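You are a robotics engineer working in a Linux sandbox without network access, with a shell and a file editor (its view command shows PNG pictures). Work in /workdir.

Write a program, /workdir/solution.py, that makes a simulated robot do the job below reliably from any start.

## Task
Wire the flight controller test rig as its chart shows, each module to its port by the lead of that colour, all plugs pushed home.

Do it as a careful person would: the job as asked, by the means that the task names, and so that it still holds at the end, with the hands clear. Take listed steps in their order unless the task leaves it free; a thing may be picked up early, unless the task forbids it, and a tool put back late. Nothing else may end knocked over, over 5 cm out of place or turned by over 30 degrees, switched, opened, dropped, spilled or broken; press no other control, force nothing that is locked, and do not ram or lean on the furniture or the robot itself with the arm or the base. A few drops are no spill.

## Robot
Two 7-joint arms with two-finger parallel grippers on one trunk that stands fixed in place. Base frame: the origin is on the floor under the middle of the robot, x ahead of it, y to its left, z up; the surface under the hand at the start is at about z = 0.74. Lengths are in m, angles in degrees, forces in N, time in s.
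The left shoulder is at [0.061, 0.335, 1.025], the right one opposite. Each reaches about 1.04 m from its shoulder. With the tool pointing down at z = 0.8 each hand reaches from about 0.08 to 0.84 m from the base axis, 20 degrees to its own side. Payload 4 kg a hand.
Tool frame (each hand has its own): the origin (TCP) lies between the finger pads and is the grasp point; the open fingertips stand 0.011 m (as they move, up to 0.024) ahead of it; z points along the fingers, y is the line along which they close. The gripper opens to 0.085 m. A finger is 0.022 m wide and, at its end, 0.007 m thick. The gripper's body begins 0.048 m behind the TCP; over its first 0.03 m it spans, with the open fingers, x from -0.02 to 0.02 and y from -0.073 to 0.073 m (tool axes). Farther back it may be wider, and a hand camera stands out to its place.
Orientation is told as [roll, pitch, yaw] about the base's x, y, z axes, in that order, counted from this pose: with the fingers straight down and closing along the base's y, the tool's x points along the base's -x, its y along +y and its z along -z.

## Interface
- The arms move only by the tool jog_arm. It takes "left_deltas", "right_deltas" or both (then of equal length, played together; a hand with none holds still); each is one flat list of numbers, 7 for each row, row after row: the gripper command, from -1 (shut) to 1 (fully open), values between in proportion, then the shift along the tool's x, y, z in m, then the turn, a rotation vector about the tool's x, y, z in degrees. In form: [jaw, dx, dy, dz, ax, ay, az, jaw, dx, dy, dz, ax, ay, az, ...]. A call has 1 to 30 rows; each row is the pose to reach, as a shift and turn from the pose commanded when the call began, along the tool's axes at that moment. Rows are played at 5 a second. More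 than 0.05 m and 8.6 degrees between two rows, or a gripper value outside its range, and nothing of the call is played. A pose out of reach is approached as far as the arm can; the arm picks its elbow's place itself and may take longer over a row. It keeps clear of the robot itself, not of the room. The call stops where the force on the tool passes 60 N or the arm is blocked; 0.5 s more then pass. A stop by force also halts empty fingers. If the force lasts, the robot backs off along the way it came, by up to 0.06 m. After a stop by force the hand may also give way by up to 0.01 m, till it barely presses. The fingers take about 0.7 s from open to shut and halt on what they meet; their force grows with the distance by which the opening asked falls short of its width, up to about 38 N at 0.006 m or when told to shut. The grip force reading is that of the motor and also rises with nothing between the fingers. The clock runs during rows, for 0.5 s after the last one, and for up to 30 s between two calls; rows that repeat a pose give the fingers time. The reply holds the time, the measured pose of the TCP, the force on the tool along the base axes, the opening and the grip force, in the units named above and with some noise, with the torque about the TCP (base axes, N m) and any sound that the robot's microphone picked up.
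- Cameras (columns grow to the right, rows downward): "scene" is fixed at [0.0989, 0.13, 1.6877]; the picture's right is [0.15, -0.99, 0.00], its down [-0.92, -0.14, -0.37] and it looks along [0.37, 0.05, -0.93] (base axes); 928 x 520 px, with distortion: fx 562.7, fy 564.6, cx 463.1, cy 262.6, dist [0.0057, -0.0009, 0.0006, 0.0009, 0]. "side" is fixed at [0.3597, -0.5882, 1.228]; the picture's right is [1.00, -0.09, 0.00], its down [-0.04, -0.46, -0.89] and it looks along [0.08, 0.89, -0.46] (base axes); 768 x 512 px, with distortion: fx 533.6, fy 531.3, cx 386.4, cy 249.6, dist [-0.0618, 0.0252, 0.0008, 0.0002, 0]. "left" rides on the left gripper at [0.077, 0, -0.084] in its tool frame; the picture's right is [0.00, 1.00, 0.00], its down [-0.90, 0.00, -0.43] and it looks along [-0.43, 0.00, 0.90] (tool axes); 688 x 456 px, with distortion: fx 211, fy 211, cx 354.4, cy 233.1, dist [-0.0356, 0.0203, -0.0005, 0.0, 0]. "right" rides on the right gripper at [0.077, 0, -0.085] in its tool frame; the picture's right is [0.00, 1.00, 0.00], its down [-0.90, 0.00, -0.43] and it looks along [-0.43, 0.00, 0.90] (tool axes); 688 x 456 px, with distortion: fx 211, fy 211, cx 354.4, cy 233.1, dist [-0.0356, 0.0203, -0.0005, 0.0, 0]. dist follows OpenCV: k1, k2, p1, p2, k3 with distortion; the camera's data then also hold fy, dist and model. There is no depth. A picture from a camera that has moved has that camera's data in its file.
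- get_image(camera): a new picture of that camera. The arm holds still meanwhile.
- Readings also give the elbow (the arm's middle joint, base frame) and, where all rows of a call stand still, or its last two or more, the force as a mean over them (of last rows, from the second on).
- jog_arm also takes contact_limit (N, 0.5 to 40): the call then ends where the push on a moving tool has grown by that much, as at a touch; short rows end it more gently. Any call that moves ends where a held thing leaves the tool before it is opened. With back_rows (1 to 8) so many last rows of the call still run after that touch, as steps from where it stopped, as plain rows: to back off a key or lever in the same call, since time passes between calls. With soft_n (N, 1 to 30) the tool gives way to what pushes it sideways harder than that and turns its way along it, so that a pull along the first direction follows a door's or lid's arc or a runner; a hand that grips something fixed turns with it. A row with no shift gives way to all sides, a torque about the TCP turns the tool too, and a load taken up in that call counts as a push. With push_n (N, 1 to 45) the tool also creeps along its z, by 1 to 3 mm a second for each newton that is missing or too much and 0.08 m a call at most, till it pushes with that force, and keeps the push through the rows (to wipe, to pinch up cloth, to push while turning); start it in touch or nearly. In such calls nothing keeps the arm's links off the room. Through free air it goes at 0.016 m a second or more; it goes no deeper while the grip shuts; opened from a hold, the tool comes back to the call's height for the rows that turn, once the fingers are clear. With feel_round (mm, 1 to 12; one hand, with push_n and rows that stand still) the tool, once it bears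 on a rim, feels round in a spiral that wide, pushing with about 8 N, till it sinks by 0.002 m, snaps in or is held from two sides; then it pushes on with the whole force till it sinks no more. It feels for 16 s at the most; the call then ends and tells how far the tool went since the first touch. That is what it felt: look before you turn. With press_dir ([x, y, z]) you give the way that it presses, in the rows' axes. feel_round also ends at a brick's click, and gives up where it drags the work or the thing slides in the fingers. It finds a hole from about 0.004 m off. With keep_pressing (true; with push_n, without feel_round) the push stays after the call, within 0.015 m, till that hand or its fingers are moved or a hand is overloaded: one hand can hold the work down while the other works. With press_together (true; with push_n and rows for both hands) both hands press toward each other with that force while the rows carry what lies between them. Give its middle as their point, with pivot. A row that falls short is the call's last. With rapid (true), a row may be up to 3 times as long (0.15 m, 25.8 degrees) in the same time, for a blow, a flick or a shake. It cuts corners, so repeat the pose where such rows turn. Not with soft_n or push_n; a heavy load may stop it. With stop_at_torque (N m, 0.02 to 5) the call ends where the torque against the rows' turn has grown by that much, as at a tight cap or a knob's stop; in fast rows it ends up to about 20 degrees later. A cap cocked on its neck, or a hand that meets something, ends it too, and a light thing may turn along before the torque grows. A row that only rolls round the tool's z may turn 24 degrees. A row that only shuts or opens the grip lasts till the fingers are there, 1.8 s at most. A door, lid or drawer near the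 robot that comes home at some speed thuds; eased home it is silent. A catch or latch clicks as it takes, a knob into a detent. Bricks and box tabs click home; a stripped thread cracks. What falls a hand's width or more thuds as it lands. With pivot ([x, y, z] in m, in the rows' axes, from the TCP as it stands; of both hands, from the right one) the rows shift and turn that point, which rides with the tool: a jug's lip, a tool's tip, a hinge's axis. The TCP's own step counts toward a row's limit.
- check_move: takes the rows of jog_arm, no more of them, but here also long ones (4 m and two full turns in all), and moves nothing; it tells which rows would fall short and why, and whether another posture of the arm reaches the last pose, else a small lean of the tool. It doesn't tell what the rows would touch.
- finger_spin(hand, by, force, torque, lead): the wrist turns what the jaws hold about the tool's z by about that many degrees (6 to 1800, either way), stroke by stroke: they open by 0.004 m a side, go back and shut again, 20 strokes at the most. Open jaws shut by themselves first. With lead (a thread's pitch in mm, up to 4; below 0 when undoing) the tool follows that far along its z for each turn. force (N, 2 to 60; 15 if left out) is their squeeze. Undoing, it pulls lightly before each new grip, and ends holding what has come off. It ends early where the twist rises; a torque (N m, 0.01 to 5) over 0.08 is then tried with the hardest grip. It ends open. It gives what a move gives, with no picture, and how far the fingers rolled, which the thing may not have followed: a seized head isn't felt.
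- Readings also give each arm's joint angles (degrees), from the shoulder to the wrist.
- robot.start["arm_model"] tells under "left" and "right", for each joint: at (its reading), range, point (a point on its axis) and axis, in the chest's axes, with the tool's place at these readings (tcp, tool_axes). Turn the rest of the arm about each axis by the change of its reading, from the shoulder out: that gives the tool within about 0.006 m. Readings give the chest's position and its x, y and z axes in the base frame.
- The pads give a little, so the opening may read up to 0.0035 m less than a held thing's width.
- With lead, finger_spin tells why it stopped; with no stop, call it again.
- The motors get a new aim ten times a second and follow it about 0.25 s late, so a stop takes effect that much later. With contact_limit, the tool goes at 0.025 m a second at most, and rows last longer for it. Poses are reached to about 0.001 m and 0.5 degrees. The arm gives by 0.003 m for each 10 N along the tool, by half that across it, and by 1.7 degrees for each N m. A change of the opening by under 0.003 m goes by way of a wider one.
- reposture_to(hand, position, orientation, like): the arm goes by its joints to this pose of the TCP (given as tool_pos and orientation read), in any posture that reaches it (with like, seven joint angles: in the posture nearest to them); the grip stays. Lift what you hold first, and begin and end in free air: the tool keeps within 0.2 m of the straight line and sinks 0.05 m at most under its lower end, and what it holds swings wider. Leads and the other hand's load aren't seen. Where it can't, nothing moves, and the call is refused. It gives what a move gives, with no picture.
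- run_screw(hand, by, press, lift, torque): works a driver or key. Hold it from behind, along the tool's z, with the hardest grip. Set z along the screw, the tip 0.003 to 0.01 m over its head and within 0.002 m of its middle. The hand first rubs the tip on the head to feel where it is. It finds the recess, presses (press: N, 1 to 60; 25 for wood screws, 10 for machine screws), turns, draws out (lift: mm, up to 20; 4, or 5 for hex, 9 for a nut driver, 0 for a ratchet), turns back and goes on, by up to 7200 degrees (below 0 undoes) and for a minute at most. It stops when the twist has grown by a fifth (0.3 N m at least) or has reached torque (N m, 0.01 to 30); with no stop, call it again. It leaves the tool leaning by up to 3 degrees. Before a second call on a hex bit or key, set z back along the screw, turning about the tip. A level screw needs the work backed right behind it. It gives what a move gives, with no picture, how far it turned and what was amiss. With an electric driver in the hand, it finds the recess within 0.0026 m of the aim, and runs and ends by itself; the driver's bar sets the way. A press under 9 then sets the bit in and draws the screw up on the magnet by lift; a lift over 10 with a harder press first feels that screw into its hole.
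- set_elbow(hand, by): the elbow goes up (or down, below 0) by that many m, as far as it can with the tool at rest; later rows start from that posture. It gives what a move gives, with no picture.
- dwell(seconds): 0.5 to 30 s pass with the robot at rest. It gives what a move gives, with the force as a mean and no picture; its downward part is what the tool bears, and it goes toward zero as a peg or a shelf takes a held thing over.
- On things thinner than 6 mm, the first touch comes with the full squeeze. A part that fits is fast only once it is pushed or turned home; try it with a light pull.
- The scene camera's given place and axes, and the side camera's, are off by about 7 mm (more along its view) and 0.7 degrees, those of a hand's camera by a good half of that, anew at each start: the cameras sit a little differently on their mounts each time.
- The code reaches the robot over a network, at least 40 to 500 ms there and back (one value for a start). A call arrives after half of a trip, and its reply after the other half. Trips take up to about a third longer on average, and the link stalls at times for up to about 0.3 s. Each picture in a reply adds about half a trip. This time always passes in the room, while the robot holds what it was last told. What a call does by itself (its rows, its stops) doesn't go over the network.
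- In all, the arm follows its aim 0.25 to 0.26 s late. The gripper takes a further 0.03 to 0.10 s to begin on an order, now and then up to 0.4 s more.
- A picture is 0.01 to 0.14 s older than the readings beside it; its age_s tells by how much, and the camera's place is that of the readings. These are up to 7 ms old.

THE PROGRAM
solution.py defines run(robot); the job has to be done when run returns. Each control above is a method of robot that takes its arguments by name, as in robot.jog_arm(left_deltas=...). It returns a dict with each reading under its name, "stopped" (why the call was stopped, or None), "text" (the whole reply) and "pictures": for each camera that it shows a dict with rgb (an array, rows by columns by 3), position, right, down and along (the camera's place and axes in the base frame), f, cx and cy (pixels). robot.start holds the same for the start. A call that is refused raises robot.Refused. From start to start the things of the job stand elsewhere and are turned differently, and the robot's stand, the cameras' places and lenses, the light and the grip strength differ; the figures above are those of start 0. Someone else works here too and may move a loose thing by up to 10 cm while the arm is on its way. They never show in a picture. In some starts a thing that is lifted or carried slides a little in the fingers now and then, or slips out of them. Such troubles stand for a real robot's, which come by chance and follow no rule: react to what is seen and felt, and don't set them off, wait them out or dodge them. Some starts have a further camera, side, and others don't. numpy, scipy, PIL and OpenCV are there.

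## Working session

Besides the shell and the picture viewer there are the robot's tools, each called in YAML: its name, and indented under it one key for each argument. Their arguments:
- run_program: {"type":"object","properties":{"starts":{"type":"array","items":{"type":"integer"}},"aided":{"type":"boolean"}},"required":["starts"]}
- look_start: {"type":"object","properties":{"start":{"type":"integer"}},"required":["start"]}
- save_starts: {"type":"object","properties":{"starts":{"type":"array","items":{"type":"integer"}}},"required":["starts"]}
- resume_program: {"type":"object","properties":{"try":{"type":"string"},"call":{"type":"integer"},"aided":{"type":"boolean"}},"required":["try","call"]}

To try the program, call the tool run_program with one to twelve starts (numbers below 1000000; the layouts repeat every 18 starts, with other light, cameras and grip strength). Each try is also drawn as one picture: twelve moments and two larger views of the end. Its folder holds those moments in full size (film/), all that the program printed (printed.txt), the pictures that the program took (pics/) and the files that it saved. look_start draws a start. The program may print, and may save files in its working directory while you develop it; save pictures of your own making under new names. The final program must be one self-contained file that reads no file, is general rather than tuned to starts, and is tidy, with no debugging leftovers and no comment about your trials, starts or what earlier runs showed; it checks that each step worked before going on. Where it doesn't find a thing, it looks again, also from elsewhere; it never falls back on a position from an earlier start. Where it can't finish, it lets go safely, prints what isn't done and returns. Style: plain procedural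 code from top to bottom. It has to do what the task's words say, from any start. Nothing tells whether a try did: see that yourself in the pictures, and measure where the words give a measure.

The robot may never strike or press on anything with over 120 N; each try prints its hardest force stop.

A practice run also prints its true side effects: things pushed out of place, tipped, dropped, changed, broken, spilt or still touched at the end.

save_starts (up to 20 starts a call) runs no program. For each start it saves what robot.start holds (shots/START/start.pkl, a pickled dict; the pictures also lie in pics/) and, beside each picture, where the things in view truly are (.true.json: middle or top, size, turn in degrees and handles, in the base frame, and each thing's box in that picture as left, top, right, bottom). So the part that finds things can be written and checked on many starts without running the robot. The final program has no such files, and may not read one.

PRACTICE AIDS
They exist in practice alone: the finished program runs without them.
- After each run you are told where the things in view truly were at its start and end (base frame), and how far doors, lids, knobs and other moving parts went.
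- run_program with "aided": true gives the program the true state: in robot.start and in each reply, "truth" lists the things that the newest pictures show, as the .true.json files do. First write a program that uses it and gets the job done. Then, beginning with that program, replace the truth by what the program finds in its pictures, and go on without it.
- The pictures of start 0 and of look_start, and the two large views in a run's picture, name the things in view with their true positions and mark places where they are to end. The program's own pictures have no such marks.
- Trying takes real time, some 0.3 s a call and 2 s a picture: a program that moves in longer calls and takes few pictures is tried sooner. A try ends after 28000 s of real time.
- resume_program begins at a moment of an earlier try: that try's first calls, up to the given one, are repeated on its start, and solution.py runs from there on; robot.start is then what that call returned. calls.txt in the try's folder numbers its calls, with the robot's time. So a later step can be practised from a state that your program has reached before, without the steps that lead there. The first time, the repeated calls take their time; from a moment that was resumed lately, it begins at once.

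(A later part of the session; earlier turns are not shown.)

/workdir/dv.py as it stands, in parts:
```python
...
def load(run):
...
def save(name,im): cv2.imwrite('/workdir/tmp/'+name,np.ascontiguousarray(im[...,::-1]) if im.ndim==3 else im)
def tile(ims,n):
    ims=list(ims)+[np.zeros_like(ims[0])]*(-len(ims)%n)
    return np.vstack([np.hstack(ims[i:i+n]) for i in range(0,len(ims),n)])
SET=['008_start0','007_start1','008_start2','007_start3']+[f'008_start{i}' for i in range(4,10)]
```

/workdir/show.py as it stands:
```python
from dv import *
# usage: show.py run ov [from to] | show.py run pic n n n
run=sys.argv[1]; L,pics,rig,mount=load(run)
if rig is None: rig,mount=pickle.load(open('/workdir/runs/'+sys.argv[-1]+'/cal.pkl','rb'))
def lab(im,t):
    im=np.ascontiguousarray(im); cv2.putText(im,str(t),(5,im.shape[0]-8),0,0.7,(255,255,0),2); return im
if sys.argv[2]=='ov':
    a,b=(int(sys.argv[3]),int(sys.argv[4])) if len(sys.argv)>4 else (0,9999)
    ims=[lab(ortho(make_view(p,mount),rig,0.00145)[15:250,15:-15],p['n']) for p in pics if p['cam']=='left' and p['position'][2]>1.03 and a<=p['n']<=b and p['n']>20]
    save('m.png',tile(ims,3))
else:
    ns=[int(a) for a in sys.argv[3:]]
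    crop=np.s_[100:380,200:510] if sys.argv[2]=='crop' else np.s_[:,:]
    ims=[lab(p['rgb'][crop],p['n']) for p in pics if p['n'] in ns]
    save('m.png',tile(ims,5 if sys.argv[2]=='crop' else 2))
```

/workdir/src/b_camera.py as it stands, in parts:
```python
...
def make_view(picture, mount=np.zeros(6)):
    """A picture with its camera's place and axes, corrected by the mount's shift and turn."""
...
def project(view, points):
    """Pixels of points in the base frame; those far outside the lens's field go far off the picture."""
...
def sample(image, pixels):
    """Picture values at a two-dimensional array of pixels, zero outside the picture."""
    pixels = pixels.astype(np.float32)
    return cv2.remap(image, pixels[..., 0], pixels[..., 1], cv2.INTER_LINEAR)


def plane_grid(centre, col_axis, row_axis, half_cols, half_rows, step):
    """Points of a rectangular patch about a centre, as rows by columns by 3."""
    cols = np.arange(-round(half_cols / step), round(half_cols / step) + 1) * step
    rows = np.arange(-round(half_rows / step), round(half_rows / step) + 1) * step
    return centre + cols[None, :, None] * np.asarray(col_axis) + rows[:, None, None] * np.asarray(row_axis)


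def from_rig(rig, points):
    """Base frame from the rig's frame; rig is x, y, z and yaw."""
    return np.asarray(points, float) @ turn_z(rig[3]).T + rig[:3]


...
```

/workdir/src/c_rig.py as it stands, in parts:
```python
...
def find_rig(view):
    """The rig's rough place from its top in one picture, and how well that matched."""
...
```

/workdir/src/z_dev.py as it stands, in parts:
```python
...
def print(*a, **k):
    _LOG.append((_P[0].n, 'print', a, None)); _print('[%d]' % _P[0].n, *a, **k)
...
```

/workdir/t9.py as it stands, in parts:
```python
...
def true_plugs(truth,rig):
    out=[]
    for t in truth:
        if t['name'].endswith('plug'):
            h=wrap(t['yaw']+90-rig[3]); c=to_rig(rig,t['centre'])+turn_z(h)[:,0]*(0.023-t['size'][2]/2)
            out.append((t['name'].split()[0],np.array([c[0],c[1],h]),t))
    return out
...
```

```bash
cd /workdir; cat > t13.py <<'E'
from dv import *
for r in range(4):
    L,pics,rig,mount=load(f'009_start{r}')
    print(r,rig)
    lasthover=None
    for n,name,kw,e in L:
        if name=='print':
            if kw[0]=='hover': lasthover=(n,kw[1],kw[3].round(3),kw[4])
            if kw[0]=='shut': w=kw[1]
        else:
            h=[l for l in e.get('text','').splitlines() if l.startswith('heard') and 'snap' not in l]
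            if h: print('  ',n,h,lasthover,w,e['left_ft_force'],(e['stopped'] or '')[:60])
E
python3 t13.py; python3 show.py 009_start1 ov
```

```text
0 [0.5477 0.1553 0.7399 0.021 ]
   196 ['heard: pop'] (190, 'yellow', array([ -0.139,  -0.117, -85.776]), np.float64(0.11)) 0.0142 [-0.2, -0.3, -0.8] 
   274 ['heard: pop'] (272, 'red', array([ -0.04 ,  -0.166, -25.786]), np.float64(0.02)) 0.014 [-0.4, 0.5, 0.7] 
1 [0.548  0.2058 0.7391 0.0027]
   164 ['heard: pop'] (158, 'red', array([-0.043, -0.065,  4.475]), np.float64(0.03)) 0.0141 [-1.1, -0.4, 0.2] stopped in row 8 (left hand): the held thing left the tool; 
2 [0.5979 0.1557 0.7401 0.0162]
3 [ 0.5475  0.2551  0.7403 -0.047 ]
```

View /workdir/tmp/m.png

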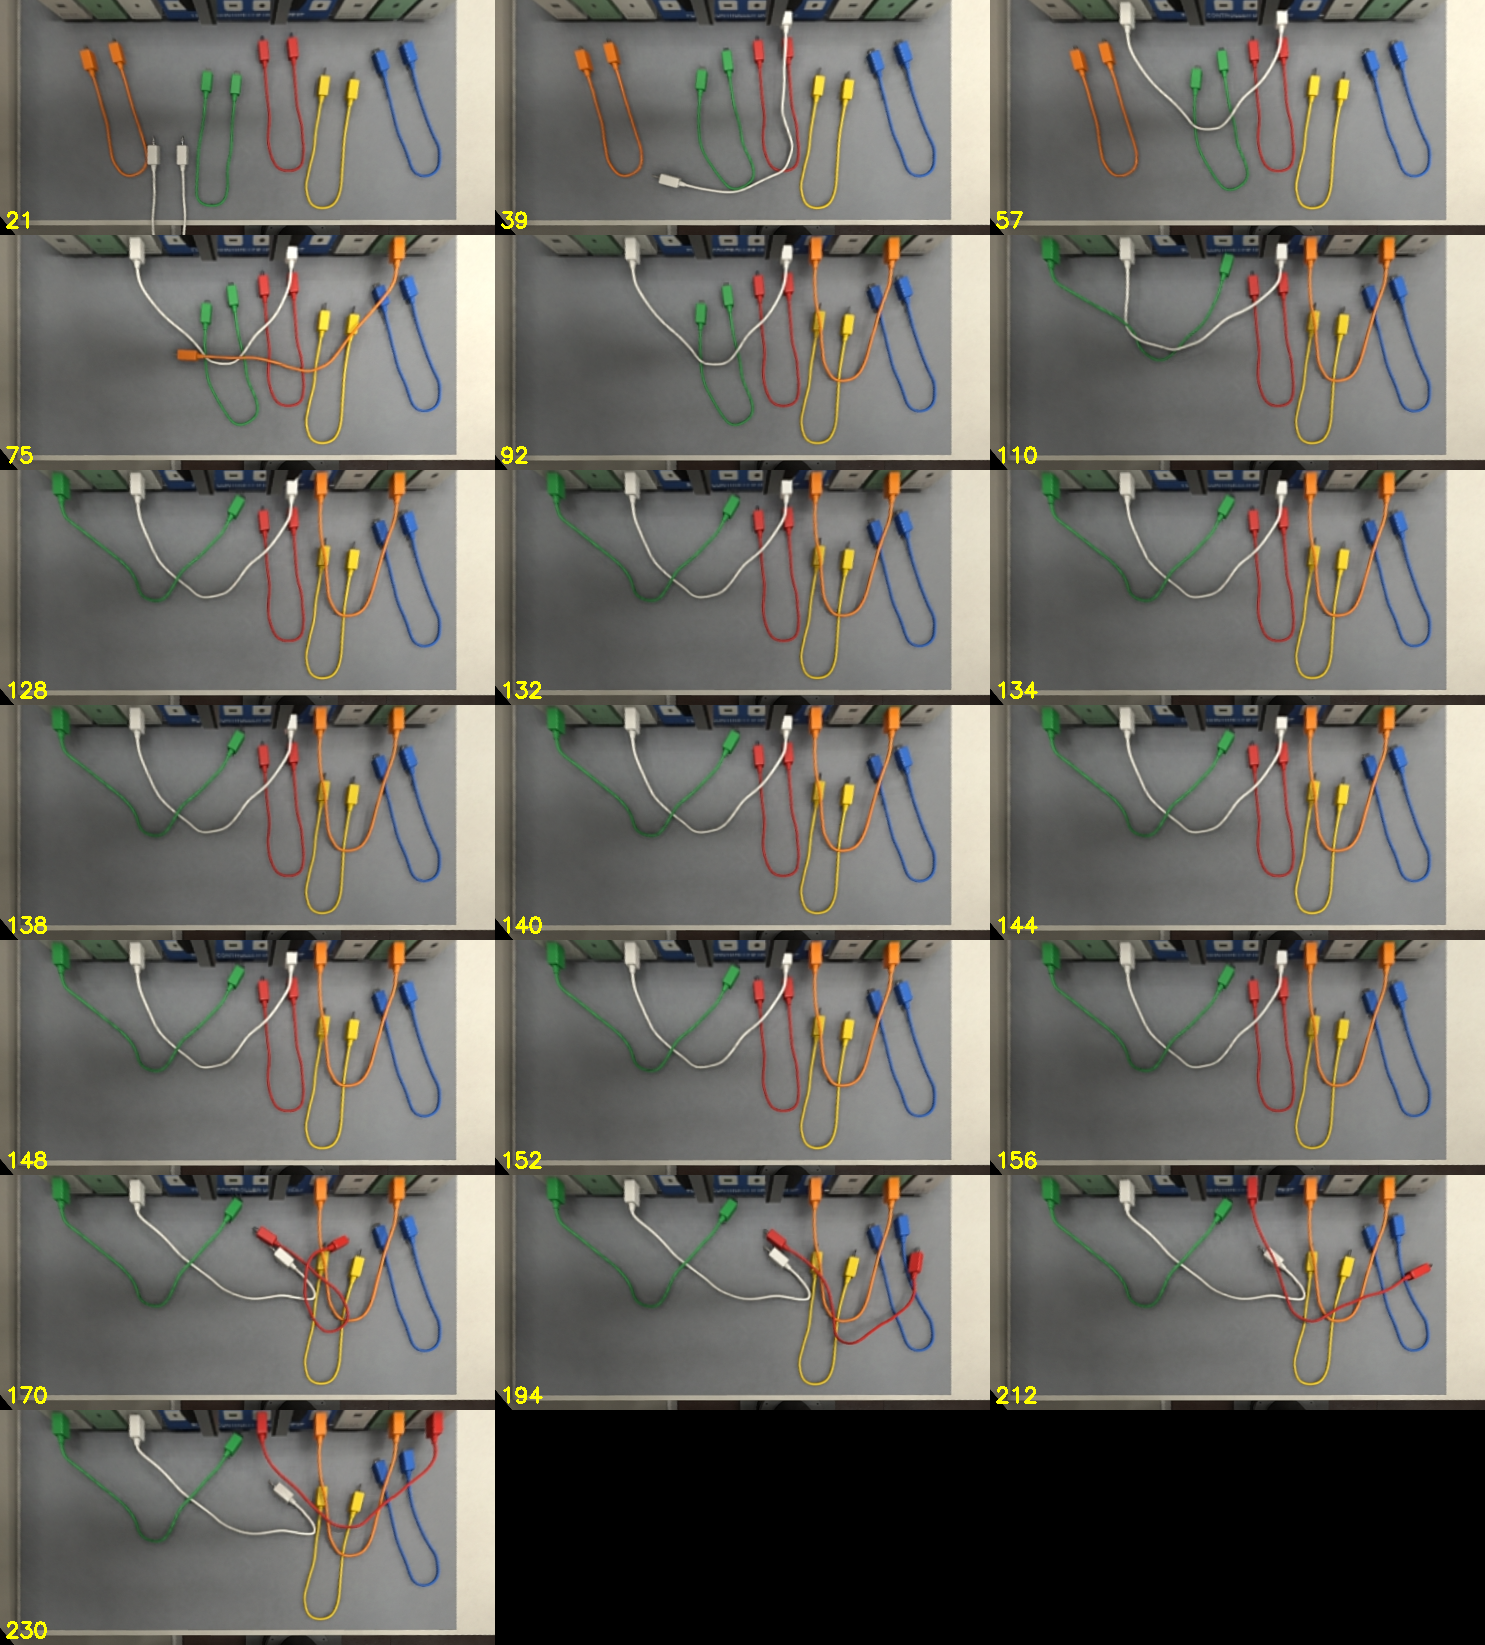

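```bash
cd /workdir; cat > t14.py <<'E'
from dv import *
import json
from t9 import true_plugs
for s in range(18):
    d=pickle.load(open(f'shots/{s}/start.pkl','rb'))
    sc,rig=find_rig(make_view(d['pictures']['scene']))
    rig=np.array([round((rig[0]-0.4975)/0.05)*0.05+0.4975,round((rig[1]-0.155)/0.05)*0.05+0.155,0.74,0])
    T={}
    for f in glob.glob(f'shots/{s}/pics/*.true.json'):
        for c,q,t in true_plugs(json.load(open(f))['things'],rig): T[c,round(q[1],3)]=q
    print(s,round(sc,2),rig[:2],' '.join(f"{c[0]}({-q[0]*1000:.0f},{q[1]*1000:.0f},{q[2]:.0f})" for (c,_),q in sorted(T.items(),key=lambda a:-a[1][1])))
ims=[]
for r in SET:
    L,pics,rig,mount=load(r)
    g=plane_grid(from_rig(rig,[-0.15,-0.38,0]),[0,-1,0],[-1,0,0],0.15,0.2,0.0015)
    v=make_view(pics[7],mount); ims.append(sample(v['rgb'],project(v,g)))
save('m.png',tile(ims,5))
E
python3 t14.py
```

```text
0 0.75 [0.5475 0.155 ] w(91,301,25) w(73,263,25) o(130,171,-10) o(138,129,-10) g(124,83,-4) g(126,41,-4) y(146,-101,17) y(121,-133,18) b(131,-220,30) b(110,-256,30)
1 0.7 [0.5475 0.205 ] o(58,230,14) o(48,189,14) w(195,136,0) w(195,94,0) g(90,59,-6) g(95,17,-6) y(96,-109,-7) y(101,-151,-7) b(61,-193,18) b(49,-233,18)
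2 0.85 [0.5975 0.155 ] w(59,309,9) w(52,268,9) o(129,166,3) o(127,124,3) g(101,56,27) g(86,17,25) y(145,-119,-9) b(50,-147,-5) y(151,-161,-9) b(53,-189,-5)
3 0.86 [0.5475 0.255 ] w(181,242,14) w(170,201,14) o(112,149,4) o(110,110,6) g(86,59,-26) g(106,23,-26) y(114,-117,23) y(98,-155,23) b(197,-190,17) b(185,-230,17)
4 0.82 [0.5475 0.155 ] w(67,240,-9) w(73,198,-9) o(134,157,-8) o(138,115,-8) g(88,76,6) g(98,35,12) y(129,-117,-12) y(138,-158,-12) b(34,-201,-10) b(41,-243,-10)
5 0.83 [0.5975 0.255 ] w(92,303,24) w(75,264,24) o(127,91,-8) g(52,61,-13) o(132,49,-9) g(61,20,-13) y(62,-137,-14) y(71,-175,-14) b(151,-213,-4) b(154,-255,-4)
6 0.85 [0.6475 0.155 ] w(148,265,-30) w(169,228,-30) o(115,149,18) o(103,109,18) g(98,51,0) g(98,9,0) y(106,-139,-6) y(110,-181,-6) b(146,-226,-10) b(153,-267,-10)
7 0.82 [0.6475 0.155 ] w(66,284,0) w(66,242,0) o(83,180,17) o(72,140,14) g(116,69,4) g(114,32,-4) y(139,-123,-16) b(57,-132,15) y(150,-164,-16) b(46,-173,15)
8 0.83 [0.6475 0.155 ] w(105,292,0) w(106,250,0) o(87,167,4) o(85,125,4) g(118,84,-7) g(122,42,-7) y(106,-130,-26) y(124,-168,-26) b(61,-218,-23) b(77,-257,-23)
9 0.67 [0.5475 0.155 ] w(130,278,30) w(118,241,30) o(54,167,-14) o(66,127,-16) g(87,61,-21) g(102,22,-21) y(47,-109,-15) y(58,-149,-15) b(96,-250,2) b(95,-292,2)
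10 0.68 [0.4975 0.155 ] w(77,276,-5) w(80,235,-5) o(126,169,-2) o(134,125,-1) g(68,83,-23) g(72,39,-19) y(113,-105,-2) y(105,-145,-3) b(113,-200,34) b(90,-235,34)
11 0.82 [0.6475 0.155 ] w(182,242,-13) w(192,201,-13) o(42,182,-18) o(55,142,-18) g(76,52,6) g(72,10,6) y(106,-112,11) y(98,-153,11) b(41,-231,-17) b(54,-271,-17)
12 0.82 [0.6475 0.255 ] w(140,266,-3) w(143,224,-3) o(80,150,2) o(78,108,2) g(69,58,31) g(47,22,32) y(150,-127,23) y(153,-144,29) b(55,-191,9) b(48,-232,5)
13 0.35 [0.3975 0.005 ] w(-46,395,3) w(-48,353,3) o(-37,299,4) o(-40,257,4) g(-11,207,4) g(-13,165,4) y(8,19,21) y(-8,-20,21) b(-54,-105,-11) b(-46,-146,-11)
14 0.79 [0.4975 0.255 ] w(116,251,15) w(105,210,15) o(124,147,33) o(100,111,33) g(59,54,-29) g(81,17,-27) y(56,-116,-5) y(60,-158,-5) b(170,-227,40) b(144,-260,40)
15 0.84 [0.6475 0.155 ] w(149,262,-25) w(167,223,-25) o(77,158,-1) o(78,116,-2) g(57,60,22) g(41,21,22) y(90,-116,3) y(88,-158,3) b(39,-244,-5) b(43,-286,-5)
16 0.85 [0.5975 0.255 ] w(36,297,-12) w(45,256,-12) o(68,186,2) o(66,144,2) g(71,59,-7) g(77,17,-7) y(127,-121,2) y(126,-163,2) b(125,-235,-4) b(128,-277,-4)
17 0.7 [0.4975 0.155 ] w(64,277,20) w(50,237,20) o(122,145,30) o(100,108,32) g(127,61,-9) g(144,12,-9) y(135,-121,-23) y(152,-159,-23) b(72,-254,-24) b(89,-292,-24)
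```

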